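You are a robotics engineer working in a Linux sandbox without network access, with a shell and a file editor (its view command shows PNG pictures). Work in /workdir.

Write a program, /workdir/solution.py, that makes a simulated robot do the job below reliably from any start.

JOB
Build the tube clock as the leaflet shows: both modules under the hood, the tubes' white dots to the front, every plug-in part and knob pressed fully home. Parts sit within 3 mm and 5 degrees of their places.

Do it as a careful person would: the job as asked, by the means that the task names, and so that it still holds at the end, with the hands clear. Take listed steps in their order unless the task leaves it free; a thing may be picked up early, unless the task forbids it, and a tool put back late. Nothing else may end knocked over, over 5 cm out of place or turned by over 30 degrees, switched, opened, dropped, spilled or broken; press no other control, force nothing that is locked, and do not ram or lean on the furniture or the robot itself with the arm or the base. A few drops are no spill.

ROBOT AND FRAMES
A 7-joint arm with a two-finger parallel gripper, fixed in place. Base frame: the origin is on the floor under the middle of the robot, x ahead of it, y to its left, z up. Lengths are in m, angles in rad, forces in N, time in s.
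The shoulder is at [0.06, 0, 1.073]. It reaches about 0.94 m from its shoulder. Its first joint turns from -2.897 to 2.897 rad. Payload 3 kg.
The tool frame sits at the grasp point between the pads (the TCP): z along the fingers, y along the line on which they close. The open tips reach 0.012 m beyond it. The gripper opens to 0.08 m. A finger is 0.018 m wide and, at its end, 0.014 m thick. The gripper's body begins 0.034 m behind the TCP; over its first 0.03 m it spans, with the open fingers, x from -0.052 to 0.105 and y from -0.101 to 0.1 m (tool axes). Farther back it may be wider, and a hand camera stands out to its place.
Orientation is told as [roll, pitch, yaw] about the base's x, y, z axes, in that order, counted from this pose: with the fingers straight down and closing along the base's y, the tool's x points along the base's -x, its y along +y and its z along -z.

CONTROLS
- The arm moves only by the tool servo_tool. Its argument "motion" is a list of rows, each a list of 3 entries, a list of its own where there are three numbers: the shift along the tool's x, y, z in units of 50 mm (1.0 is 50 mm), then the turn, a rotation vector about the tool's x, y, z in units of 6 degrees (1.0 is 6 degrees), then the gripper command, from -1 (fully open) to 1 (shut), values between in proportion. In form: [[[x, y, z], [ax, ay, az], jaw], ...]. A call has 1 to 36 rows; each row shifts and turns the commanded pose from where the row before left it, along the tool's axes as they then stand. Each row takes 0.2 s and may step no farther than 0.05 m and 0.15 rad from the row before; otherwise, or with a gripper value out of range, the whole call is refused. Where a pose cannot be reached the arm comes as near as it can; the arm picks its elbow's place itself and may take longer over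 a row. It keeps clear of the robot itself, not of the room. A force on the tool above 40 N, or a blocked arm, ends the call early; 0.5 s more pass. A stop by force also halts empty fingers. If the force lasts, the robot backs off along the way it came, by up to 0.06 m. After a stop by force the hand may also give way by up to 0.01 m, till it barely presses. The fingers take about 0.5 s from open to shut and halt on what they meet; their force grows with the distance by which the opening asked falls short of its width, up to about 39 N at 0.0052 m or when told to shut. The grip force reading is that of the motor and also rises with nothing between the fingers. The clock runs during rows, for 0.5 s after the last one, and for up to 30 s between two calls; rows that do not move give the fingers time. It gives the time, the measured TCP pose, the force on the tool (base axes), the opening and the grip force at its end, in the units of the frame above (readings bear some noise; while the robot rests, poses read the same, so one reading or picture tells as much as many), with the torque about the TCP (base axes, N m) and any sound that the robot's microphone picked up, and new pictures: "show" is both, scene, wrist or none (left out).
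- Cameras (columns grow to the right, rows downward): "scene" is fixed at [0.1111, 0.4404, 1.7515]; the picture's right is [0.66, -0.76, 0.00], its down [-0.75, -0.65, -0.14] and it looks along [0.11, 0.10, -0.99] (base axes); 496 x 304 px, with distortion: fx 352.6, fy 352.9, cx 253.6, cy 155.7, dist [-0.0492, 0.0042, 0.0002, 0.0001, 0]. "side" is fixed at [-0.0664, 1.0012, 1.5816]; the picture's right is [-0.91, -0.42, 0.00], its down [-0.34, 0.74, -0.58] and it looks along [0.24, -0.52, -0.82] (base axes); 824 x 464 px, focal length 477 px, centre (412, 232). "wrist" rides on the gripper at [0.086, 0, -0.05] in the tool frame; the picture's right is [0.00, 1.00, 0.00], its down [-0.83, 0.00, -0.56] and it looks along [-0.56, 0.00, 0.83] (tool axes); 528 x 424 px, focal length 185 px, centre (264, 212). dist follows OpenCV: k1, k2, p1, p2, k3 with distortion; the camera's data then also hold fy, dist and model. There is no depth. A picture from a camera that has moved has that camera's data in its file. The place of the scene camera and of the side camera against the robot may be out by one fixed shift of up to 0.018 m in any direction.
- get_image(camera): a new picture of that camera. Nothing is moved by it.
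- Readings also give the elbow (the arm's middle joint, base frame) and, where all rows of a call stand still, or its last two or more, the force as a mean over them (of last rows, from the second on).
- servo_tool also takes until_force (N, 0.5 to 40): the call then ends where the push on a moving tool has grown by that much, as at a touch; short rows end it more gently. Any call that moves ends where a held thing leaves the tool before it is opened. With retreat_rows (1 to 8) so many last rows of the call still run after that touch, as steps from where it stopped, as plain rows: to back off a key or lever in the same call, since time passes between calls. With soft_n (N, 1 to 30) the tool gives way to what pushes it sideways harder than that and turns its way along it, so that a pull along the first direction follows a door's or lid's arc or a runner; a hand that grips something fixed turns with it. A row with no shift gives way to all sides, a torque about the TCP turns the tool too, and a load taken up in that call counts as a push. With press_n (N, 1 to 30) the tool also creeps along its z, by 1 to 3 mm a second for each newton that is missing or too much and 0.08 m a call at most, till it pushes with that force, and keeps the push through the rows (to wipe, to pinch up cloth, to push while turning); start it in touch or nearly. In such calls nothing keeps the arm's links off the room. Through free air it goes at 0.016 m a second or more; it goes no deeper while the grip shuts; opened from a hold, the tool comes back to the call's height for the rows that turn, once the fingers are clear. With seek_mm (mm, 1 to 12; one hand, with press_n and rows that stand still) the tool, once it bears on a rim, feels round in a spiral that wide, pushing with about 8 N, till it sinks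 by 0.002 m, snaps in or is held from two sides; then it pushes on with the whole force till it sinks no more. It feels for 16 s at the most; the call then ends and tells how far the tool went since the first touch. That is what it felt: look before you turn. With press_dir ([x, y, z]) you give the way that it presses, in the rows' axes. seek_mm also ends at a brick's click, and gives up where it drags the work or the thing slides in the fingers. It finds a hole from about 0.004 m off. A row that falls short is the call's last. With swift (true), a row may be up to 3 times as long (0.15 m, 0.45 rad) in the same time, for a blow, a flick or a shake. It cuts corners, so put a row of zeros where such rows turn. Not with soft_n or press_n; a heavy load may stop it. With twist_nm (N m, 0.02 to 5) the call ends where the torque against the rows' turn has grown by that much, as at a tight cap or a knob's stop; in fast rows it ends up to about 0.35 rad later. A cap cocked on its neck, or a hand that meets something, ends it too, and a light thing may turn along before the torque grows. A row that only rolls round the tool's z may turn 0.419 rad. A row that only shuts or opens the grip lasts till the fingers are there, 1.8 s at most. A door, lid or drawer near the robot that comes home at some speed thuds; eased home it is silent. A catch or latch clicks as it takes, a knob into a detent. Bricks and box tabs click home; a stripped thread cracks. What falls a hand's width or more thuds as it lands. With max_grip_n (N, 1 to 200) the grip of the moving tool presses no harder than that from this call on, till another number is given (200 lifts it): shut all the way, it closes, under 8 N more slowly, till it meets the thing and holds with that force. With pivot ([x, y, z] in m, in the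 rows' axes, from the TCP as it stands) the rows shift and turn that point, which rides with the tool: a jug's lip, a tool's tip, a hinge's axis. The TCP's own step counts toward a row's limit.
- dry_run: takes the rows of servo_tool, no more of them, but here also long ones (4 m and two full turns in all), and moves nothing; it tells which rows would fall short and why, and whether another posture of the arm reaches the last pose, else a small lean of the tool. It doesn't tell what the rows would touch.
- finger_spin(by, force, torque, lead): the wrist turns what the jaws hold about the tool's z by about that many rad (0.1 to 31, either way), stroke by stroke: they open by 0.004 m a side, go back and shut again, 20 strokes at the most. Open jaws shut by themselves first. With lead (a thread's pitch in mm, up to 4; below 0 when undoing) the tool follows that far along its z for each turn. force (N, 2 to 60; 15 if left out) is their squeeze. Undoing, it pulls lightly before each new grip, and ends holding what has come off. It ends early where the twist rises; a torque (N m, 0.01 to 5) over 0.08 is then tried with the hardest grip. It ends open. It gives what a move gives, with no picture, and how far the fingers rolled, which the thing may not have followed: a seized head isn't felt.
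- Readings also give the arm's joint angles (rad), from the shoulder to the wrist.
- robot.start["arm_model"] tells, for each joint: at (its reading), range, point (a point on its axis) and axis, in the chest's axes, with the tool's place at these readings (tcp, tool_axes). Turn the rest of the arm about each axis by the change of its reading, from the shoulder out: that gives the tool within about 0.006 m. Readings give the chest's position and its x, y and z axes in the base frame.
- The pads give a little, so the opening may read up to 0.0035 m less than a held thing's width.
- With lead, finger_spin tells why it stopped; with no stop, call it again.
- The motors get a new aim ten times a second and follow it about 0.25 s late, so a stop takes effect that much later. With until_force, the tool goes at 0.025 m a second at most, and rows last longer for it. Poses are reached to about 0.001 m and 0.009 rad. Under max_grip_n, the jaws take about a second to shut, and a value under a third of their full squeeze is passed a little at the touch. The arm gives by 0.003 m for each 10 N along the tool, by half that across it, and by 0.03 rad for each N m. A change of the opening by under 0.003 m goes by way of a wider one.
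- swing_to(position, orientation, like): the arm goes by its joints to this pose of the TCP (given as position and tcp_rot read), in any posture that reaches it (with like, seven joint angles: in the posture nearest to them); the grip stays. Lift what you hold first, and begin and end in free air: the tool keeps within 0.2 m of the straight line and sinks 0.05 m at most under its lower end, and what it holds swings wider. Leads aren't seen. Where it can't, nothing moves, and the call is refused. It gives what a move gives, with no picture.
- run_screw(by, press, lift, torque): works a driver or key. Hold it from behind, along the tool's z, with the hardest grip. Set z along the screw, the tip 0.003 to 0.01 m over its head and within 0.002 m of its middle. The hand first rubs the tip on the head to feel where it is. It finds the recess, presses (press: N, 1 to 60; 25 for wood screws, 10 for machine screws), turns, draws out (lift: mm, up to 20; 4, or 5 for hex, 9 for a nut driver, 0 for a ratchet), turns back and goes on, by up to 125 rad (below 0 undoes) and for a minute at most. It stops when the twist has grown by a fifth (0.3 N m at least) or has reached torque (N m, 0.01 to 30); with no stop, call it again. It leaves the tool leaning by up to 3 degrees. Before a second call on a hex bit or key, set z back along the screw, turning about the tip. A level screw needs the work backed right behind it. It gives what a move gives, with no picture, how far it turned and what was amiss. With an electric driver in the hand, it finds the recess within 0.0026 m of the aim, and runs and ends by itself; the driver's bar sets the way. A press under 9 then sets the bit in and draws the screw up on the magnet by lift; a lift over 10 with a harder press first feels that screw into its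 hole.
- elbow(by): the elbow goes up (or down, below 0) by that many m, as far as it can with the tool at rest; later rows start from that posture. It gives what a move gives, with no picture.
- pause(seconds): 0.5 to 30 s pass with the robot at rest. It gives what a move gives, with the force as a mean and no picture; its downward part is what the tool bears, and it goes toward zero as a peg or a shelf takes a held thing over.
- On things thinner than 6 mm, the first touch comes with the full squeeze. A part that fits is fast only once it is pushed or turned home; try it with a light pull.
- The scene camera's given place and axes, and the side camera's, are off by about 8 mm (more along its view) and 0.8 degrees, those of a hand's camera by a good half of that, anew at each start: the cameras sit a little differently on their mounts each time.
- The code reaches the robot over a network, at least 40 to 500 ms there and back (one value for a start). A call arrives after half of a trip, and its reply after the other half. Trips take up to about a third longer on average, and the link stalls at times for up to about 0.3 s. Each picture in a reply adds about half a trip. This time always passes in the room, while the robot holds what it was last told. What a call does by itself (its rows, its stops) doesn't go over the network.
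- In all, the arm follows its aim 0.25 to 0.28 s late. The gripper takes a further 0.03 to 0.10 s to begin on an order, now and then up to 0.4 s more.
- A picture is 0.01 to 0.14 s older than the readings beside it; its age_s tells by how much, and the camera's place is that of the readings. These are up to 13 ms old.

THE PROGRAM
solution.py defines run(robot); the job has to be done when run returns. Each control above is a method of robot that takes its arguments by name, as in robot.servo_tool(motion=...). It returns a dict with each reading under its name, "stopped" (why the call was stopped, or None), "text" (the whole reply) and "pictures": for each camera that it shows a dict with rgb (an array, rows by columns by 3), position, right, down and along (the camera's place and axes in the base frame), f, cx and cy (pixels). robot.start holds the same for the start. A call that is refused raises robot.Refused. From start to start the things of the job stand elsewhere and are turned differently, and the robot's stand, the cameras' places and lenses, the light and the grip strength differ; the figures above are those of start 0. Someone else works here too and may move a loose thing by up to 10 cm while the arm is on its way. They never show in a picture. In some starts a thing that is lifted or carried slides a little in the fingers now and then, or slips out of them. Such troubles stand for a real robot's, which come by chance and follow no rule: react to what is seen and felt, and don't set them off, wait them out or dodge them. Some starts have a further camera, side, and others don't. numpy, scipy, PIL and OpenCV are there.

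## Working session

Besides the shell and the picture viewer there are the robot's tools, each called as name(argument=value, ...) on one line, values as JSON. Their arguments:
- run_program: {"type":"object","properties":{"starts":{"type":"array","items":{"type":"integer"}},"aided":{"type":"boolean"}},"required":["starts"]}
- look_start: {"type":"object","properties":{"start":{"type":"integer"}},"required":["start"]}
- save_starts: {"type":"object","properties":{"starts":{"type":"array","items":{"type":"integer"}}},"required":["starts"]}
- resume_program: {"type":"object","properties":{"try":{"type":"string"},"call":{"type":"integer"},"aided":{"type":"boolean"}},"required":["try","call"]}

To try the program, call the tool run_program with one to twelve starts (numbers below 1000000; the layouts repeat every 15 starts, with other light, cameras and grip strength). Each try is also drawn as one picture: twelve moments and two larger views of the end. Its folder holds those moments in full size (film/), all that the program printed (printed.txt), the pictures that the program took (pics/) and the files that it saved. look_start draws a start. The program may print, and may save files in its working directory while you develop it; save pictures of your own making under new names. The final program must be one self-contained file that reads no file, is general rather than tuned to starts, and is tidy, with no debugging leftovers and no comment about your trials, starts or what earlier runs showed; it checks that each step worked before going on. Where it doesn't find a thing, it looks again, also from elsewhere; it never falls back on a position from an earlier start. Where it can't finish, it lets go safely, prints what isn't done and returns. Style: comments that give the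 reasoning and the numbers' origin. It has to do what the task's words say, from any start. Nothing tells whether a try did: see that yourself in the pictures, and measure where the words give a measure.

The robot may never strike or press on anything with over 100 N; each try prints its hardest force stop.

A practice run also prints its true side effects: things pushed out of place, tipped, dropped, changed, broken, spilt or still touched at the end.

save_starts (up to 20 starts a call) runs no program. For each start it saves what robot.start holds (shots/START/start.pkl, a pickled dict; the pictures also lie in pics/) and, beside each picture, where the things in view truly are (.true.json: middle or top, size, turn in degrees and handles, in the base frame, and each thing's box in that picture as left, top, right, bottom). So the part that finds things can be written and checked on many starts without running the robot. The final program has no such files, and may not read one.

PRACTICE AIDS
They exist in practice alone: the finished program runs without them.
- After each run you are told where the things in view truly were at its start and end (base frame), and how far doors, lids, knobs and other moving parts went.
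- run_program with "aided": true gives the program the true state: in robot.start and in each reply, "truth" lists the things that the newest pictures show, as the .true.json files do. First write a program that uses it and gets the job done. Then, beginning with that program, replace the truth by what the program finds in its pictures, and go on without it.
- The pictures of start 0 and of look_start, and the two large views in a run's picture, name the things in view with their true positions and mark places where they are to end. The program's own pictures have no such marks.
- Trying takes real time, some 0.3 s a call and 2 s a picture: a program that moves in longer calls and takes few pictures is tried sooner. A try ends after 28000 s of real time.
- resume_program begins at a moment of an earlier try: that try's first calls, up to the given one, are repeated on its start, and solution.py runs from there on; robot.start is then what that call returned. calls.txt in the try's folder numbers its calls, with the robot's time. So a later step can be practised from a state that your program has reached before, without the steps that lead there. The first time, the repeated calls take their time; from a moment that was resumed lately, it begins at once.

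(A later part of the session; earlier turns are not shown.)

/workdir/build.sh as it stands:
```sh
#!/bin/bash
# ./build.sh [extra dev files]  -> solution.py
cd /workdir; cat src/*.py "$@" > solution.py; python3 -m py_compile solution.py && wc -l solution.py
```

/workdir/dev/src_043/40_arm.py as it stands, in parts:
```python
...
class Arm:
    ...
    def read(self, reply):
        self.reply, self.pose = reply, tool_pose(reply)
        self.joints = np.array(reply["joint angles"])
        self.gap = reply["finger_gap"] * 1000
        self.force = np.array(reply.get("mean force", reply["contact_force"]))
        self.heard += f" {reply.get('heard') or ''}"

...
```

run_program(starts=[200,201,202,203,204,205,206,207,208,209,210,214])

```text
start 200: the program ran to its end; ended at 706 s after 376 calls; force stops 0; side effects: none; picture: runs/043_start200/film.png
truly, at the start (base frame, m): clock hood middle [0.269, 0.509, 0.766], turned -45.0 degrees; blue power module middle [0.417, 0.339, 0.762], turned -45.0 degrees; purple timer module middle [0.099, 0.658, 0.762], turned -45.0 degrees; number tube middle [0.156, 0.82, 0.786], turned -45.0 degrees; number tube middle [0.205, 0.771, 0.786], turned -45.0 degrees; number tube middle [0.53, 0.445, 0.786], turned -45.0 degrees; number tube middle [0.614, 0.439, 0.761], turned -35.0 degrees; colon lamp middle [0.03, 0.646, 0.779], turned -127.0 degrees; brass knob middle [0.092, 0.757, 0.758], turned -45.0 degrees; brass knob middle [0.479, 0.358, 0.758], turned -2.0 degrees; clock board middle [0.318, 0.559, 0.75], turned -45.0 degrees; clock base middle [0.361, 0.601, 0.783], turned -45.0 degrees
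truly, at the end (base frame, m): clock hood middle [0.361, 0.601, 0.788], turned -45.0 degrees; blue power module middle [0.281, 0.68, 0.786], turned -45.0 degrees; purple timer module middle [0.44, 0.522, 0.786], turned -45.0 degrees; number tube middle [0.309, 0.652, 0.831], turned -45.0 degrees; number tube middle [0.411, 0.55, 0.831], turned -44.0 degrees; number tube middle [0.336, 0.625, 0.831], turned -46.0 degrees; number tube middle [0.384, 0.577, 0.831], turned -45.0 degrees; colon lamp middle [0.36, 0.601, 0.825], turned -45.0 degrees; brass knob middle [0.259, 0.703, 0.814], turned -19.0 degrees; brass knob middle [0.462, 0.499, 0.814], turned 54.0 degrees; clock base middle [0.361, 0.601, 0.783], turned -45.0 degrees; clock board middle [0.318, 0.559, 0.75], turned -45.0 degrees; clock leaflet middle [0.544, 0.773, 0.873], turned -40.0 degrees
The clock is built.

start 201: the program ran to its end; ended at 707 s after 413 calls; force stops 0; side effects: none; picture: runs/043_start201/film.png
truly, at the start (base frame, m): clock hood middle [0.198, 0.509, 0.766], turned -45.0 degrees; blue power module middle [0.346, 0.339, 0.762], turned -45.0 degrees; purple timer module middle [0.028, 0.658, 0.762], turned -45.0 degrees; number tube middle [0.085, 0.82, 0.786], turned -45.0 degrees; number tube middle [0.159, 0.77, 0.784], turned 71.0 degrees; number tube middle [0.46, 0.445, 0.786], turned -45.0 degrees; number tube middle [0.509, 0.396, 0.786], turned -45.0 degrees; colon lamp middle [0.305, 0.684, 0.779], turned -165.0 degrees; brass knob middle [0.021, 0.757, 0.758], turned -45.0 degrees; brass knob middle [0.421, 0.376, 0.758], turned 128.0 degrees; clock board middle [0.247, 0.559, 0.75], turned -45.0 degrees; clock base middle [0.29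, 0.601, 0.783], turned -45.0 degrees
truly, at the end (base frame, m): clock hood middle [0.29, 0.601, 0.788], turned -45.0 degrees; blue power module middle [0.211, 0.681, 0.786], turned -45.0 degrees; purple timer module middle [0.369, 0.522, 0.786], turned -45.0 degrees; number tube middle [0.239, 0.652, 0.83], turned -45.0 degrees; number tube middle [0.341, 0.55, 0.83], turned -44.0 degrees; number tube middle [0.314, 0.577, 0.831], turned -44.0 degrees; number tube middle [0.266, 0.625, 0.831], turned -45.0 degrees; colon lamp middle [0.29, 0.601, 0.825], turned -45.0 degrees; brass knob middle [0.188, 0.703, 0.814], turned 48.0 degrees; brass knob middle [0.391, 0.499, 0.814], turned 124.0 degrees; clock base middle [0.29, 0.601, 0.783], turned -45.0 degrees; clock board middle [0.248, 0.559, 0.75], turned -45.0 degrees; clock leaflet middle [0.503, 0.794, 0.873], turned -58.0 degrees
The clock is built.

start 202: the program ran to its end; ended at 867 s after 413 calls; force stops 0; side effects: none; picture: runs/043_start202/film.png
truly, at the start (base frame, m): clock hood middle [0.233, 0.332, 0.766], turned -45.0 degrees; blue power module middle [0.382, 0.163, 0.762], turned -45.0 degrees; purple timer module middle [0.064, 0.481, 0.762], turned -45.0 degrees; number tube middle [0.12, 0.643, 0.786], turned -45.0 degrees; number tube middle [0.17, 0.594, 0.786], turned -45.0 degrees; number tube middle [0.495, 0.269, 0.786], turned -45.0 degrees; number tube middle [0.544, 0.219, 0.786], turned -45.0 degrees; colon lamp middle [0.31, 0.558, 0.779], turned 6.0 degrees; brass knob middle [0.043, 0.586, 0.758], turned -14.0 degrees; brass knob middle [0.46, 0.177, 0.758], turned -45.0 degrees; clock board middle [0.283, 0.382, 0.75], turned -45.0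 degrees; clock base middle [0.325, 0.424, 0.783], turned -45.0 degrees
truly, at the end (base frame, m): clock hood middle [0.325, 0.424, 0.788], turned -45.0 degrees; blue power module middle [0.246, 0.504, 0.786], turned -45.0 degrees; purple timer module middle [0.405, 0.345, 0.786], turned -45.0 degrees; number tube middle [0.274, 0.475, 0.83], turned -44.0 degrees; number tube middle [0.376, 0.373, 0.83], turned -44.0 degrees; number tube middle [0.349, 0.4, 0.831], turned -45.0 degrees; number tube middle [0.301, 0.448, 0.83], turned -45.0 degrees; colon lamp middle [0.325, 0.424, 0.825], turned -45.0 degrees; brass knob middle [0.224, 0.526, 0.814], turned 27.0 degrees; brass knob middle [0.427, 0.322, 0.814], turned 17.0 degrees; clock base middle [0.325, 0.424, 0.783], turned -45.0 degrees; clock board middle [0.283, 0.382, 0.75], turned -45.0 degrees; clock leaflet middle [0.571, 0.577, 0.873], turned -44.0 degrees
The clock is built.

start 203: the program ran to its end; ended at 1121 s after 569 calls; force stops 0; side effects: none; picture: runs/043_start203/film.png
truly, at the start (base frame, m): clock hood middle [0.163, 0.474, 0.766], turned -45.0 degrees; blue power module middle [0.331, 0.313, 0.76], turned -149.0 degrees; purple timer module middle [0.001, 0.655, 0.76], turned -83.0 degrees; number tube middle [0.093, 0.825, 0.761], turned -54.0 degrees; number tube middle [0.099, 0.735, 0.786], turned -45.0 degrees; number tube middle [0.424, 0.41, 0.786], turned -45.0 degrees; number tube middle [0.474, 0.361, 0.786], turned -45.0 degrees; colon lamp middle [0.077, 0.663, 0.779], turned 141.0 degrees; brass knob middle [-0.013, 0.73, 0.758], turned -36.0 degrees; brass knob middle [0.389, 0.318, 0.758], turned -45.0 degrees
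truly, at the end (base frame, m): clock hood middle [0.254, 0.566, 0.788], turned -45.0 degrees; blue power module middle [0.175, 0.645, 0.786], turned -45.0 degrees; purple timer module middle [0.334, 0.487, 0.786], turned -45.0 degrees; number tube middle [0.279, 0.542, 0.83], turned -46.0 degrees; number tube middle [0.203, 0.617, 0.83], turned -44.0 degrees; number tube middle [0.23, 0.59, 0.831], turned -44.0 degrees; number tube middle [0.306, 0.515, 0.83], turned -44.0 degrees; colon lamp middle [0.255, 0.566, 0.825], turned -46.0 degrees; brass knob middle [0.153, 0.667, 0.814], turned 49.0 degrees; brass knob middle [0.357, 0.464, 0.814], turned 35.0 degrees; clock base middle [0.255, 0.566, 0.783], turned -45.0 degrees; clock board middle [0.212, 0.523, 0.75], turned -45.0 degrees; clock leaflet middle [0.441, 0.766, 0.873], turned -37.0 degrees
The clock is built.

start 204: the program ran to its end; ended at 1043 s after 604 calls; force stops 0; side effects: none; picture: runs/043_start204/film.png
truly, at the start (base frame, m): clock hood middle [0.269, 0.438, 0.766], turned -45.0 degrees; blue power module middle [0.429, 0.304, 0.76], turned -50.0 degrees; purple timer module middle [0.119, 0.582, 0.761], turned 25.0 degrees; number tube middle [0.156, 0.75, 0.786], turned -45.0 degrees; number tube middle [0.205, 0.7, 0.786], turned -45.0 degrees; number tube middle [0.53, 0.375, 0.786], turned -45.0 degrees; number tube middle [0.58, 0.325, 0.786], turned -45.0 degrees; colon lamp middle [0.191, 0.421, 0.779], turned -152.0 degrees; brass knob middle [0.092, 0.686, 0.758], turned -45.0 degrees; brass knob middle [0.495, 0.283, 0.758], turned -45.0 degrees; clock board middle [0.318, 0.488, 0.75], turned -45.0 degrees; clock base middle [0.361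, 0.53, 0.783], turned -45.0 degrees
truly, at the end (base frame, m): clock hood middle [0.36, 0.53, 0.788], turned -46.0 degrees; blue power module middle [0.281, 0.609, 0.786], turned -45.0 degrees; purple timer module middle [0.438, 0.449, 0.786], turned -46.0 degrees; number tube middle [0.309, 0.581, 0.83], turned -46.0 degrees; number tube middle [0.41, 0.477, 0.83], turned -46.0 degrees; number tube middle [0.383, 0.505, 0.83], turned -45.0 degrees; number tube middle [0.336, 0.553, 0.831], turned -47.0 degrees; colon lamp middle [0.36, 0.529, 0.825], turned 134.0 degrees; brass knob middle [0.259, 0.632, 0.814], turned 48.0 degrees; brass knob middle [0.46, 0.426, 0.814], turned -42.0 degrees; clock base middle [0.36, 0.529, 0.783], turned -46.0 degrees; clock board middle [0.318, 0.488, 0.75], turned -45.0 degrees; clock leaflet middle [0.551, 0.703, 0.873], turned -40.0 degrees
Setback: the colon lamp has slid by 0 mm and swung by 7 degrees.
Setback: the number tube has slid by 21 mm and swung by 0 degrees.
The clock is built.

start 205: the program ran to its end; ended at 752 s after 393 calls; force stops 0; side effects: none; picture: runs/043_start205/film.png
truly, at the start (base frame, m): clock hood middle [0.269, 0.438, 0.766], turned -45.0 degrees; blue power module middle [0.417, 0.269, 0.762], turned -45.0 degrees; purple timer module middle [0.099, 0.587, 0.762], turned -45.0 degrees; number tube middle [0.156, 0.75, 0.786], turned -45.0 degrees; number tube middle [0.205, 0.7, 0.786], turned -45.0 degrees; number tube middle [0.53, 0.375, 0.786], turned -45.0 degrees; number tube middle [0.529, 0.3, 0.761], turned -61.0 degrees; colon lamp middle [0.057, 0.651, 0.779], turned -63.0 degrees; brass knob middle [0.092, 0.686, 0.758], turned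 -45.0 degrees; brass knob middle [0.479, 0.283, 0.758], turned -93.0 degrees
truly, at the end (base frame, m): clock hood middle [0.36, 0.529, 0.788], turned -45.0 degrees; blue power module middle [0.28, 0.608, 0.786], turned -45.0 degrees; purple timer module middle [0.439, 0.45, 0.786], turned -44.0 degrees; number tube middle [0.308, 0.58, 0.83], turned -44.0 degrees; number tube middle [0.411, 0.478, 0.83], turned -44.0 degrees; number tube middle [0.336, 0.553, 0.83], turned -45.0 degrees; number tube middle [0.384, 0.505, 0.83], turned -45.0 degrees; colon lamp middle [0.36, 0.529, 0.825], turned 135.0 degrees; brass knob middle [0.257, 0.63, 0.814], turned -167.0 degrees; brass knob middle [0.462, 0.428, 0.814], turned -37.0 degrees; clock base middle [0.36, 0.529, 0.783], turned -45.0 degrees; clock board middle [0.318, 0.488, 0.75], turned -45.0 degrees; clock leaflet middle [0.504, 0.756, 0.873], turned -53.0 degrees
The clock is built.

start 206: the program ran to its end; ended at 760 s after 417 calls; force stops 0; side effects: none; picture: runs/043_start206/film.png
truly, at the start (base frame, m): clock hood middle [0.233, 0.544, 0.766], turned -45.0 degrees; blue power module middle [0.382, 0.375, 0.762], turned -45.0 degrees; purple timer module middle [0.064, 0.693, 0.762], turned -45.0 degrees; number tube middle [0.12, 0.856, 0.786], turned -45.0 degrees; number tube middle [0.17, 0.806, 0.786], turned -45.0 degrees; number tube middle [0.495, 0.481, 0.786], turned -45.0 degrees; number tube middle [0.544, 0.431, 0.786], turned -45.0 degrees; colon lamp middle [0.025, 0.745, 0.779], turned -130.0 degrees; brass knob middle [0.057, 0.792, 0.758], turned -45.0 degrees; brass knob middle [0.46, 0.389, 0.758], turned -45.0 degrees; clock board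 middle [0.283, 0.594, 0.75], turned -45.0 degrees; clock base middle [0.325, 0.636, 0.783], turned -45.0 degrees
truly, at the end (base frame, m): clock hood middle [0.325, 0.637, 0.788], turned -45.0 degrees; blue power module middle [0.246, 0.716, 0.786], turned -45.0 degrees; purple timer module middle [0.404, 0.557, 0.786], turned -45.0 degrees; number tube middle [0.274, 0.687, 0.83], turned -45.0 degrees; number tube middle [0.376, 0.585, 0.83], turned -45.0 degrees; number tube middle [0.349, 0.612, 0.83], turned -45.0 degrees; number tube middle [0.301, 0.661, 0.83], turned -46.0 degrees; colon lamp middle [0.325, 0.636, 0.825], turned 135.0 degrees; brass knob middle [0.224, 0.738, 0.814], turned 78.0 degrees; brass knob middle [0.427, 0.534, 0.814], turned 70.0 degrees; clock base middle [0.325, 0.636, 0.783], turned -45.0 degrees; clock board middle [0.283, 0.594, 0.75], turned -45.0 degrees; clock leaflet middle [0.538, 0.836, 0.873], turned -38.0 degrees
Setback: the knob is not in the hand.
The clock is built.

start 207: the program ran to its end; ended at 752 s after 385 calls; force stops 0; side effects: none; picture: runs/043_start207/film.png
truly, at the start (base frame, m): clock hood middle [0.269, 0.368, 0.766], turned -45.0 degrees; blue power module middle [0.417, 0.198, 0.762], turned -45.0 degrees; purple timer module middle [0.103, 0.541, 0.76], turned -167.0 degrees; number tube middle [0.156, 0.679, 0.786], turned -45.0 degrees; number tube middle [0.205, 0.629, 0.786], turned -45.0 degrees; number tube middle [0.531, 0.304, 0.786], turned -45.0 degrees; number tube middle [0.558, 0.304, 0.761], turned 26.0 degrees; colon lamp middle [0.192, 0.365, 0.779], turned -89.0 degrees; brass knob middle [0.092, 0.615, 0.758], turned -45.0 degrees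; brass knob middle [0.495, 0.212, 0.758], turned -45.0 degrees
truly, at the end (base frame, m): clock hood middle [0.36, 0.46, 0.788], turned -45.0 degrees; blue power module middle [0.281, 0.539, 0.786], turned -45.0 degrees; purple timer module middle [0.44, 0.381, 0.786], turned -45.0 degrees; number tube middle [0.309, 0.51, 0.83], turned -45.0 degrees; number tube middle [0.411, 0.409, 0.83], turned -45.0 degrees; number tube middle [0.336, 0.483, 0.83], turned -44.0 degrees; number tube middle [0.384, 0.435, 0.831], turned -45.0 degrees; colon lamp middle [0.36, 0.459, 0.825], turned 135.0 degrees; brass knob middle [0.258, 0.561, 0.814], turned 46.0 degrees; brass knob middle [0.462, 0.358, 0.814], turned -20.0 degrees; clock base middle [0.36, 0.459, 0.783], turned -45.0 degrees; clock board middle [0.318, 0.417, 0.75], turned -45.0 degrees; clock leaflet middle [0.55, 0.667, 0.873], turned -61.0 degrees
The clock is built.

start 208: the program ran to its end; ended at 1054 s after 531 calls; force stops 1, the hardest at 40 N; side effects: none; picture: runs/043_start208/film.png
truly, at the start (base frame, m): clock hood middle [0.339, 0.438, 0.766], turned -45.0 degrees; blue power module middle [0.494, 0.256, 0.763], turned 43.0 degrees; purple timer module middle [0.17, 0.587, 0.762], turned -45.0 degrees; number tube middle [0.284, 0.736, 0.761], turned -103.0 degrees; number tube middle [0.276, 0.7, 0.786], turned -45.0 degrees; number tube middle [0.601, 0.375, 0.786], turned -45.0 degrees; number tube middle [0.651, 0.325, 0.786], turned -45.0 degrees; colon lamp middle [0.259, 0.602, 0.779], turned 38.0 degrees; brass knob middle [0.163, 0.686, 0.758], turned -45.0 degrees; brass knob middle [0.566, 0.283, 0.758], turned -45.0 degrees; clock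 board middle [0.389, 0.488, 0.75], turned -45.0 degrees; clock base middle [0.431, 0.53, 0.783], turned -45.0 degrees
truly, at the end (base frame, m): clock hood middle [0.431, 0.529, 0.788], turned -45.0 degrees; blue power module middle [0.352, 0.609, 0.786], turned -45.0 degrees; purple timer module middle [0.51, 0.45, 0.786], turned -45.0 degrees; number tube middle [0.455, 0.505, 0.831], turned -46.0 degrees; number tube middle [0.38, 0.58, 0.831], turned -44.0 degrees; number tube middle [0.407, 0.553, 0.831], turned -45.0 degrees; number tube middle [0.482, 0.478, 0.831], turned -45.0 degrees; colon lamp middle [0.431, 0.529, 0.825], turned 135.0 degrees; brass knob middle [0.329, 0.631, 0.814], turned -150.0 degrees; brass knob middle [0.533, 0.427, 0.814], turned -17.0 degrees; clock base middle [0.431, 0.529, 0.783], turned -45.0 degrees; clock board middle [0.389, 0.488, 0.75], turned -45.0 degrees; clock leaflet middle [0.659, 0.664, 0.873], turned -51.0 degrees
Setback: the number tube has slid by 3 mm and swung by 16 degrees.
Setback: a swing fell short: the held thing left the tool; the commanded pose is now the measured one.
Setback: the fingers missed the knob.
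The clock is built.

start 209: the program ran to its end; ended at 865 s after 510 calls; force stops 0; side effects: none; picture: runs/043_start209/film.png
truly, at the start (base frame, m): clock hood middle [0.163, 0.403, 0.766], turned -45.0 degrees; blue power module middle [0.311, 0.233, 0.762], turned -45.0 degrees; purple timer module middle [-0.007, 0.551, 0.762], turned -45.0 degrees; number tube middle [0.049, 0.714, 0.786], turned -45.0 degrees; number tube middle [0.099, 0.665, 0.786], turned -45.0 degrees; number tube middle [0.424, 0.339, 0.786], turned -45.0 degrees; number tube middle [0.447, 0.236, 0.761], turned -32.0 degrees; colon lamp middle [0.112, 0.736, 0.779], turned 4.0 degrees; brass knob middle [-0.014, 0.651, 0.758], turned -45.0 degrees; brass knob middle [0.389, 0.247, 0.758], turned -45.0 degrees
truly, at the end (base frame, m): clock hood middle [0.255, 0.495, 0.788], turned -45.0 degrees; blue power module middle [0.175, 0.574, 0.786], turned -45.0 degrees; purple timer module middle [0.334, 0.416, 0.786], turned -45.0 degrees; number tube middle [0.204, 0.546, 0.83], turned -44.0 degrees; number tube middle [0.305, 0.444, 0.831], turned -44.0 degrees; number tube middle [0.231, 0.519, 0.83], turned -45.0 degrees; number tube middle [0.278, 0.471, 0.831], turned -45.0 degrees; colon lamp middle [0.255, 0.495, 0.825], turned 134.0 degrees; brass knob middle [0.153, 0.597, 0.814], turned 44.0 degrees; brass knob middle [0.356, 0.393, 0.814], turned 30.0 degrees; clock base middle [0.255, 0.495, 0.783], turned -45.0 degrees; clock board middle [0.212, 0.453, 0.75], turned -45.0 degrees; clock leaflet middle [0.474, 0.658, 0.873], turned -53.0 degrees
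Setback: something has been moved.
The clock is built.

start 210: the program ran to its end; ended at 990 s after 546 calls; force stops 0; side effects: none; picture: runs/043_start210/film.png
truly, at the start (base frame, m): clock hood middle [0.198, 0.509, 0.766], turned -45.0 degrees; blue power module middle [0.346, 0.339, 0.762], turned -45.0 degrees; purple timer module middle [0.028, 0.658, 0.762], turned -45.0 degrees; number tube middle [0.085, 0.82, 0.786], turned -45.0 degrees; number tube middle [0.134, 0.771, 0.786], turned -45.0 degrees; number tube middle [0.46, 0.445, 0.786], turned -45.0 degrees; number tube middle [0.469, 0.35, 0.761], turned 154.0 degrees; colon lamp middle [-0.07, 0.79, 0.769], turned -20.0 degrees; brass knob middle [0.017, 0.775, 0.758], turned -27.0 degrees; brass knob middle [0.444, 0.356, 0.758], turned -103.0 degrees
truly, at the end (base frame, m): clock hood middle [0.289, 0.6, 0.788], turned -46.0 degrees; blue power module middle [0.21, 0.68, 0.786], turned -46.0 degrees; purple timer module middle [0.367, 0.52, 0.786], turned -45.0 degrees; number tube middle [0.238, 0.651, 0.83], turned -46.0 degrees; number tube middle [0.339, 0.548, 0.83], turned -45.0 degrees; number tube middle [0.265, 0.624, 0.83], turned -46.0 degrees; number tube middle [0.313, 0.575, 0.831], turned -45.0 degrees; colon lamp middle [0.289, 0.6, 0.825], turned -45.0 degrees; brass knob middle [0.188, 0.702, 0.814], turned -135.0 degrees; brass knob middle [0.39, 0.497, 0.814], turned -89.0 degrees; clock base middle [0.289, 0.6, 0.783], turned -46.0 degrees; clock board middle [0.248, 0.559, 0.75], turned -45.0 degrees; clock leaflet middle [0.463, 0.795, 0.873], turned -49.0 degrees
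The clock is built.

start 214: the program ran to its end; ended at 1140 s after 589 calls; force stops 0; side effects: none; picture: runs/043_start214/film.png
truly, at the start (base frame, m): clock hood middle [0.233, 0.474, 0.766], turned -45.0 degrees; blue power module middle [0.378, 0.325, 0.76], turned 47.0 degrees; purple timer module middle [0.087, 0.642, 0.76], turned 7.0 degrees; number tube middle [0.12, 0.785, 0.786], turned -45.0 degrees; number tube middle [0.17, 0.735, 0.786], turned -45.0 degrees; number tube middle [0.46, 0.436, 0.774], turned 155.0 degrees; number tube middle [0.556, 0.435, 0.761], turned 31.0 degrees; colon lamp middle [0.112, 0.718, 0.779], turned 8.0 degrees; brass knob middle [0.057, 0.721, 0.758], turned -45.0 degrees; brass knob middle [0.462, 0.344, 0.758], turned -5.0 degrees; clock board middle [0.283, 0.523, 0.75], turned -45.0 degrees; clock base middle [0.325, 0.566, 0.783], turned -45.0 degrees
truly, at the end (base frame, m): clock hood middle [0.326, 0.566, 0.788], turned -45.0 degrees; blue power module middle [0.246, 0.645, 0.786], turned -45.0 degrees; purple timer module middle [0.405, 0.487, 0.786], turned -45.0 degrees; number tube middle [0.274, 0.617, 0.83], turned -46.0 degrees; number tube middle [0.376, 0.515, 0.83], turned -45.0 degrees; number tube middle [0.301, 0.59, 0.831], turned -46.0 degrees; number tube middle [0.349, 0.542, 0.831], turned -45.0 degrees; colon lamp middle [0.325, 0.566, 0.825], turned -45.0 degrees; brass knob middle [0.223, 0.667, 0.814], turned 46.0 degrees; brass knob middle [0.427, 0.464, 0.814], turned -11.0 degrees; clock base middle [0.325, 0.566, 0.783], turned -45.0 degrees; clock board middle [0.283, 0.523, 0.75], turned -45.0 degrees; clock leaflet middle [0.604, 0.672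, 0.873], turned -29.0 degrees
Setback: the blue module is not in the hand.
Setback: the hand met something: stopped in row 9: the force on the tool changed by as much as was asked; the commanded pose now lies on the row's line, as far along as the tool got.
Setback: the colon lamp has slid by 11 mm and swung by 1 degrees.
Setback: the knob is not in the hand.
The clock is built.
```

```bash
cd /workdir
cat > /tmp/m43.py <<'E'
import numpy as np
# hood, blue, purple, 4 tubes, lamp, 2 knobs, base: x y z yaw
D={200:"361 601 788 -45;281 680 786 -45;440 522 786 -45;309 652 831 -45;411 550 831 -44;336 625 831 -46;384 577 831 -45;360 601 825 -45;259 703 814 0;462 499 814 0;361 601 783 -45",
201:"290 601 788 -45;211 681 786 -45;369 522 786 -45;239 652 830 -45;341 550 830 -44;314 577 831 -44;266 625 831 -45;290 601 825 -45;188 703 814 0;391 499 814 0;290 601 783 -45",
202:"325 424 788 -45;246 504 786 -45;405 345 786 -45;274 475 830 -44;376 373 830 -44;349 400 831 -45;301 448 830 -45;325 424 825 -45;224 526 814 0;427 322 814 0;325 424 783 -45",
203:"254 566 788 -45;175 645 786 -45;334 487 786 -45;279 542 830 -46;203 617 830 -44;230 590 831 -44;306 515 830 -44;255 566 825 -46;153 667 814 0;357 464 814 0;255 566 783 -45",
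204:"360 530 788 -46;281 609 786 -45;438 449 786 -46;309 581 830 -46;410 477 830 -46;383 505 830 -45;336 553 831 -47;360 529 825 134;259 632 814 0;460 426 814 0;360 529 783 -46",
205:"360 529 788 -45;280 608 786 -45;439 450 786 -44;308 580 830 -44;411 478 830 -44;336 553 830 -45;384 505 830 -45;360 529 825 135;257 630 814 0;462 428 814 0;360 529 783 -45",
206:"325 637 788 -45;246 716 786 -45;404 557 786 -45;274 687 830 -45;376 585 830 -45;349 612 830 -45;301 661 830 -46;325 636 825 135;224 738 814 0;427 534 814 0;325 636 783 -45",
207:"360 460 788 -45;281 539 786 -45;440 381 786 -45;309 510 830 -45;411 409 830 -45;336 483 830 -44;384 435 831 -45;360 459 825 135;258 561 814 0;462 358 814 0;360 459 783 -45",
208:"431 529 788 -45;352 609 786 -45;510 450 786 -45;455 505 831 -46;380 580 831 -44;407 553 831 -45;482 478 831 -45;431 529 825 135;329 631 814 0;533 427 814 0;431 529 783 -45",
209:"255 495 788 -45;175 574 786 -45;334 416 786 -45;204 546 830 -44;305 444 831 -44;231 519 830 -45;278 471 831 -45;255 495 825 134;153 597 814 0;356 393 814 0;255 495 783 -45",
210:"289 600 788 -46;210 680 786 -46;367 520 786 -45;238 651 830 -46;339 548 830 -45;265 624 830 -46;313 575 831 -45;289 600 825 -45;188 702 814 0;390 497 814 0;289 600 783 -46",
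214:"326 566 788 -45;246 645 786 -45;405 487 786 -45;274 617 830 -46;376 515 830 -45;301 590 831 -46;349 542 831 -45;325 566 825 -45;223 667 814 0;427 464 814 0;325 566 783 -45"}
U=[[0],[-112],[112]]+[[-72,-34,34,72]]*4+[[0]]+[[-144,144]]*2
for s,d in D.items():
    R=np.array([[float(x) for x in r.split()] for r in d.split(';')]); b=R[-1]; a=np.radians(b[3]); u=np.array([np.cos(a),np.sin(a)])
    off=[min(np.linalg.norm(r[:2]-b[:2]-k*u) for k in ks) for r,ks in zip(R,U)]
    yaw=[abs(r[3]-b[3]) for r in R[:7]]+[abs((R[7,3]-b[3]+90)%180-90)]
    print(s,round(max(off),1),'mm',max(yaw),'deg')
E
python3 /tmp/m43.py; grep -n -i -v "servo_tool$\|swing_to$" runs/043_start208/calls.txt | head; ls runs/043_start208; ls runs/043_start208/pics | wc -l
```

```text
200 1.1 mm 1.0 deg
201 0.8 mm 1.0 deg
202 0.8 mm 1.0 deg
203 1.1 mm 1.0 deg
204 1.3 mm 1.0 deg
205 1.4 mm 1.0 deg
206 1.0 mm 1.0 deg
207 1.4 mm 1.0 deg
208 0.8 mm 1.0 deg
209 1.0 mm 1.0 deg
210 1.9 mm 1.0 deg
214 1.0 mm 1.0 deg
calls.txt
film
film.png
pics
printed.txt
solution.py
228
```

View /workdir/runs/043_start208/film.png

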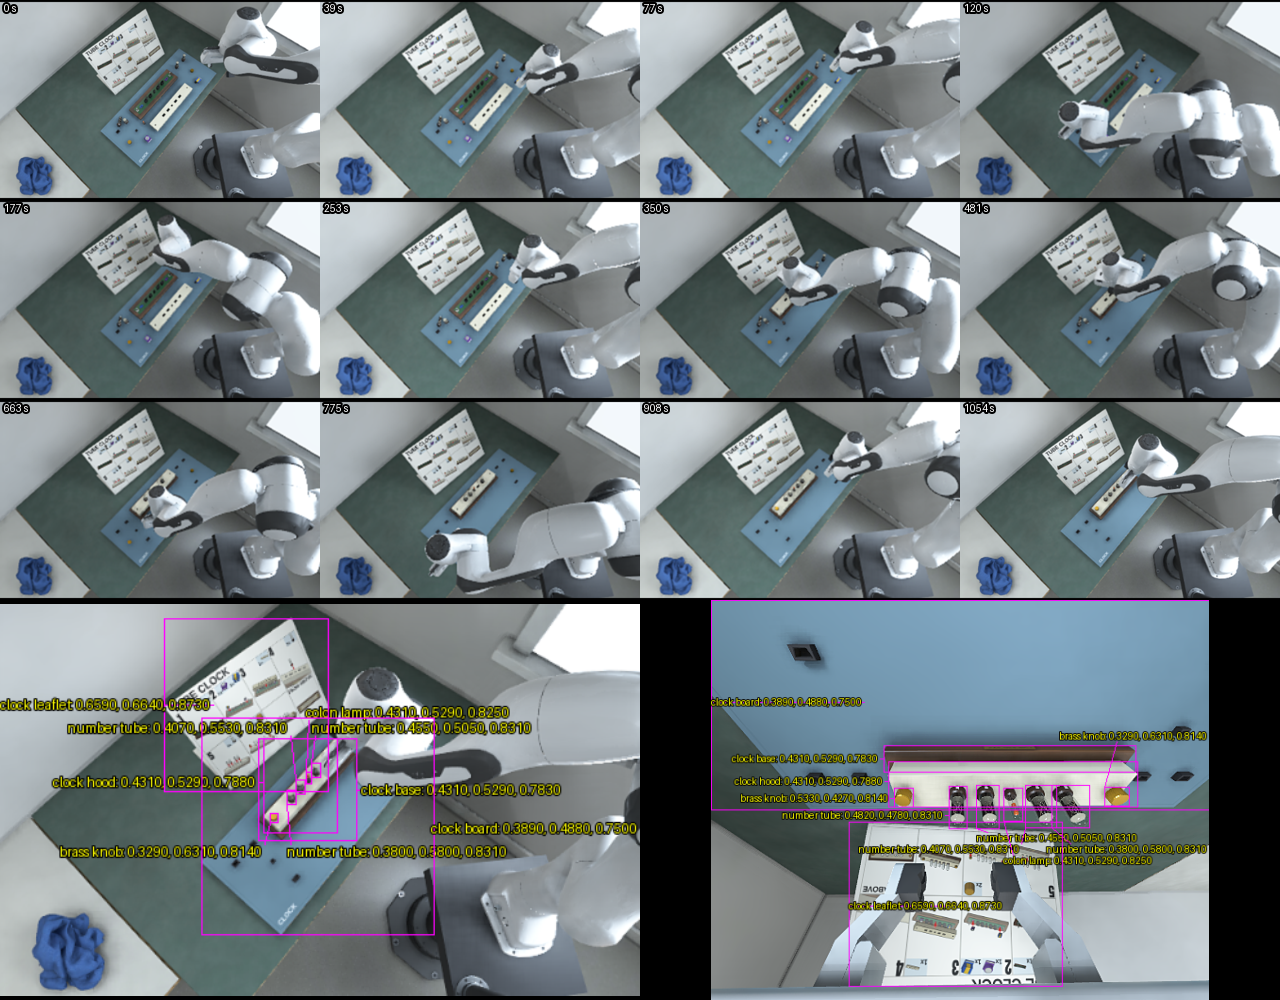

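```bash
cd /workdir && cat > /tmp/seq.py <<'E'
import sys,glob,json,re,numpy as np
d='runs/'+sys.argv[1]; c=np.array([float(x) for x in sys.argv[2:4]])
T={}
for l in open(d+'/calls.txt'):
    w=l.split()
    if w[0].isdigit(): T[int(w[0])]=(float(w[1]),w[3])
P={int(re.match(r'\d+',f.split('/')[-1])[0]):f for f in glob.glob(d+'/pics/*wrist.json')}
if len(sys.argv)>4: print(sorted(P)[:20], open(P[sorted(P)[3]]).read()[:600])
line=''
for i in sorted(T):
    dt=T[i][0]-T.get(i-1,(0,))[0]
    line+=f" {'S' if T[i][1]=='swing_to' else ''}{dt:.1f}"
    if T[i][1]=='swing_to' and len(line)>60: print(i,round(T[i][0]),line); line=''
E
python3 /tmp/seq.py 043_start208 389 488 x | cut -c1-420
```

```text
[0, 2, 5, 8, 10, 13, 15, 18, 22, 27, 32, 35, 38, 40, 46, 51, 56, 61, 64, 66] {"position": [0.4306, 0.577, 0.9722], "right": [-0.4309, -0.9024, -0.0003], "down": [-0.6481, 0.3092, 0.696], "along": [-0.628, 0.3001, -0.7181], "f": 184.7, "cx": 264.0, "cy": 212.0, "age_s": 0.045}
15 39  S3.0 1.0 S2.5 1.0 S4.2 1.0 S2.0 1.0 S3.8 0.9 S2.9 1.7 S4.4 1.0 S8.2
29 69  1.0 S1.4 S3.4 S1.1 1.0 S1.3 S6.2 S1.2 0.9 S3.4 1.0 S4.1 1.0 S3.7
43 98  1.0 S2.1 S4.9 S1.2 1.0 S1.4 S3.4 S1.1 1.0 S1.3 S6.6 S1.3 0.9 S2.0
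57 137  S2.5 S1.0 1.0 S4.0 1.0 S3.8 1.0 S7.3 1.0 S3.8 1.0 S4.0 1.0 S6.2
71 167  1.0 S3.5 0.9 S1.3 S6.5 S1.1 1.0 S1.9 S4.2 S1.1 1.0 S1.6 1.0 S3.6
85 198  1.0 S1.2 S6.4 S1.1 0.9 S1.9 S4.0 S1.3 0.9 S2.5 1.0 S4.0 1.0 S3.7
107 257  0.9 S7.7 1.0 S3.9 1.0 S3.8 1.0 S2.1 S6.7 S1.1 1.0 4.5 S6.3 1.2 4.7 1.0 1.0 1.2 1.5 1.8 1.9 S3.7
130 298  1.0 3.1 1.0 1.0 1.0 1.4 2.4 2.6 2.5 1.4 2.1 1.0 2.8 S1.7 1.0 4.8 1.0 0.9 1.0 1.4 1.8 2.0 S2.1
150 335  1.0 3.2 1.4 2.4 2.6 2.5 1.4 2.2 0.9 1.9 S1.7 1.0 5.0 1.0 0.9 1.0 1.4 1.7 2.0 S1.8
165 362  1.1 3.5 1.0 0.9 1.0 1.3 1.9 2.4 2.5 1.0 1.5 2.6 0.9 2.4 S3.3
249 506  1.0 4.9 1.0 1.0 0.9 1.4 1.7 2.0 S2.4 0.9 2.9 1.0 1.0 1.1 1.2 2.4 1.2 1.0 1.3 0.9 1.0 1.0 1.3 2.4 1.2 0.9 1.7 1.0 1.1 1.0 1.3 2.3 1.2 0.9 2.1 0.9 0.9 1.1 1.4 2.3 1.2 1.0 2.5 1.0 1.1 1.1 1.4 2.3 1.1 1.0 2.9 1.0 0.9 1.0 1.4 2.3 2.2 1.7 3.3 1.0 0.9 1.0 1.3 2.3 1.2 1.1 3.7 1.1 1.0 1.0 1.2 2.3 2.6 2.6 6.2 9.1 2.3 2.4 2.6 1.4 1.9 1.0 2.3 S2.1
270 545  1.0 4.8 0.9 1.4 1.7 2.0 S2.6 1.7 2.5 1.0 0.9 0.9 1.6 2.3 2.6 2.6 1.4 1.9 1.0 1.5 S2.6
293 584  1.8 4.8 0.9 1.0 0.9 1.4 1.8 2.0 S1.4 1.1 2.5 1.0 1.0 1.0 1.3 2.4 2.6 2.6 1.4 2.0 1.0 1.7 S1.6
316 630  1.0 4.9 1.0 0.9 1.0 1.4 1.7 2.0 S1.2 S2.4 S1.8 1.0 3.8 1.0 1.4 2.4 2.5 2.7 1.3 2.6 1.0 2.9 S4.1
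336 674  0.9 4.9 1.1 1.0 1.0 1.3 1.8 2.0 S6.2 1.1 S5.8 1.0 4.4 1.0 1.2 1.0 1.7 1.3 2.8 S1.8
352 704  0.9 S4.4 1.0 S3.5 1.0 2.6 S2.1 1.0 4.8 0.9 1.0 1.0 1.4 1.8 1.9 S1.3
366 730  S2.3 S2.2 S1.1 1.0 4.4 0.9 1.0 0.9 1.9 1.4 3.2 S1.1 S2.2 S2.1
380 760  S1.3 0.9 S4.1 0.9 S3.8 1.0 S1.9 S7.9 S1.1 1.0 1.7 S1.1 S2.7 S1.0
405 806  0.9 4.8 1.0 1.0 1.0 1.4 1.7 2.0 S1.2 S3.2 S1.1 1.0 3.8 1.0 0.9 1.0 1.3 2.4 2.6 2.5 1.4 2.5 1.0 1.7 S2.8
426 846  0.9 4.8 1.0 0.9 1.4 1.8 1.9 S3.2 0.9 2.5 0.9 1.4 2.4 3.8 2.6 2.5 1.4 2.0 1.0 1.5 S1.2
441 874  S2.7 S2.7 S1.3 1.1 4.7 0.9 1.0 1.3 1.8 2.2 S1.3 S2.9 1.4 1.5 S1.8
456 908  S1.8 1.0 S2.4 1.0 S4.2 1.0 S1.9 1.0 S3.7 0.9 S2.2 1.0 S4.5 0.9 S6.5
469 932  1.0 S1.4 S3.5 S1.1 0.9 S1.4 S6.5 S1.2 0.9 2.2 S1.1 S1.8 S1.2
484 961  1.0 4.8 0.9 1.0 1.0 1.3 1.3 1.4 2.8 1.4 S2.8 0.9 S2.7 0.9 S4.2
498 990  0.9 S2.0 1.0 S3.7 0.9 S2.3 0.9 S4.5 1.0 S5.7 1.0 S3.6 1.0 S1.3
514 1024  S6.5 S1.0 1.0 2.2 S1.1 S5.1 S1.1 0.9 4.9 1.1 0.9 1.0 1.3 1.9 1.9 S1.4
530 1053  1.0 2.4 1.0 1.0 1.4 2.3 4.1 2.7 2.6 1.2 2.0 1.0 S1.2 S2.7 1.0 S1.7
```

```bash
cd /workdir; ./build.sh dev/note.py; df -h /workdir | tail -1
```

```text
2300 solution.py
/dev/vda        252G  5.3G   76G   7% /
```

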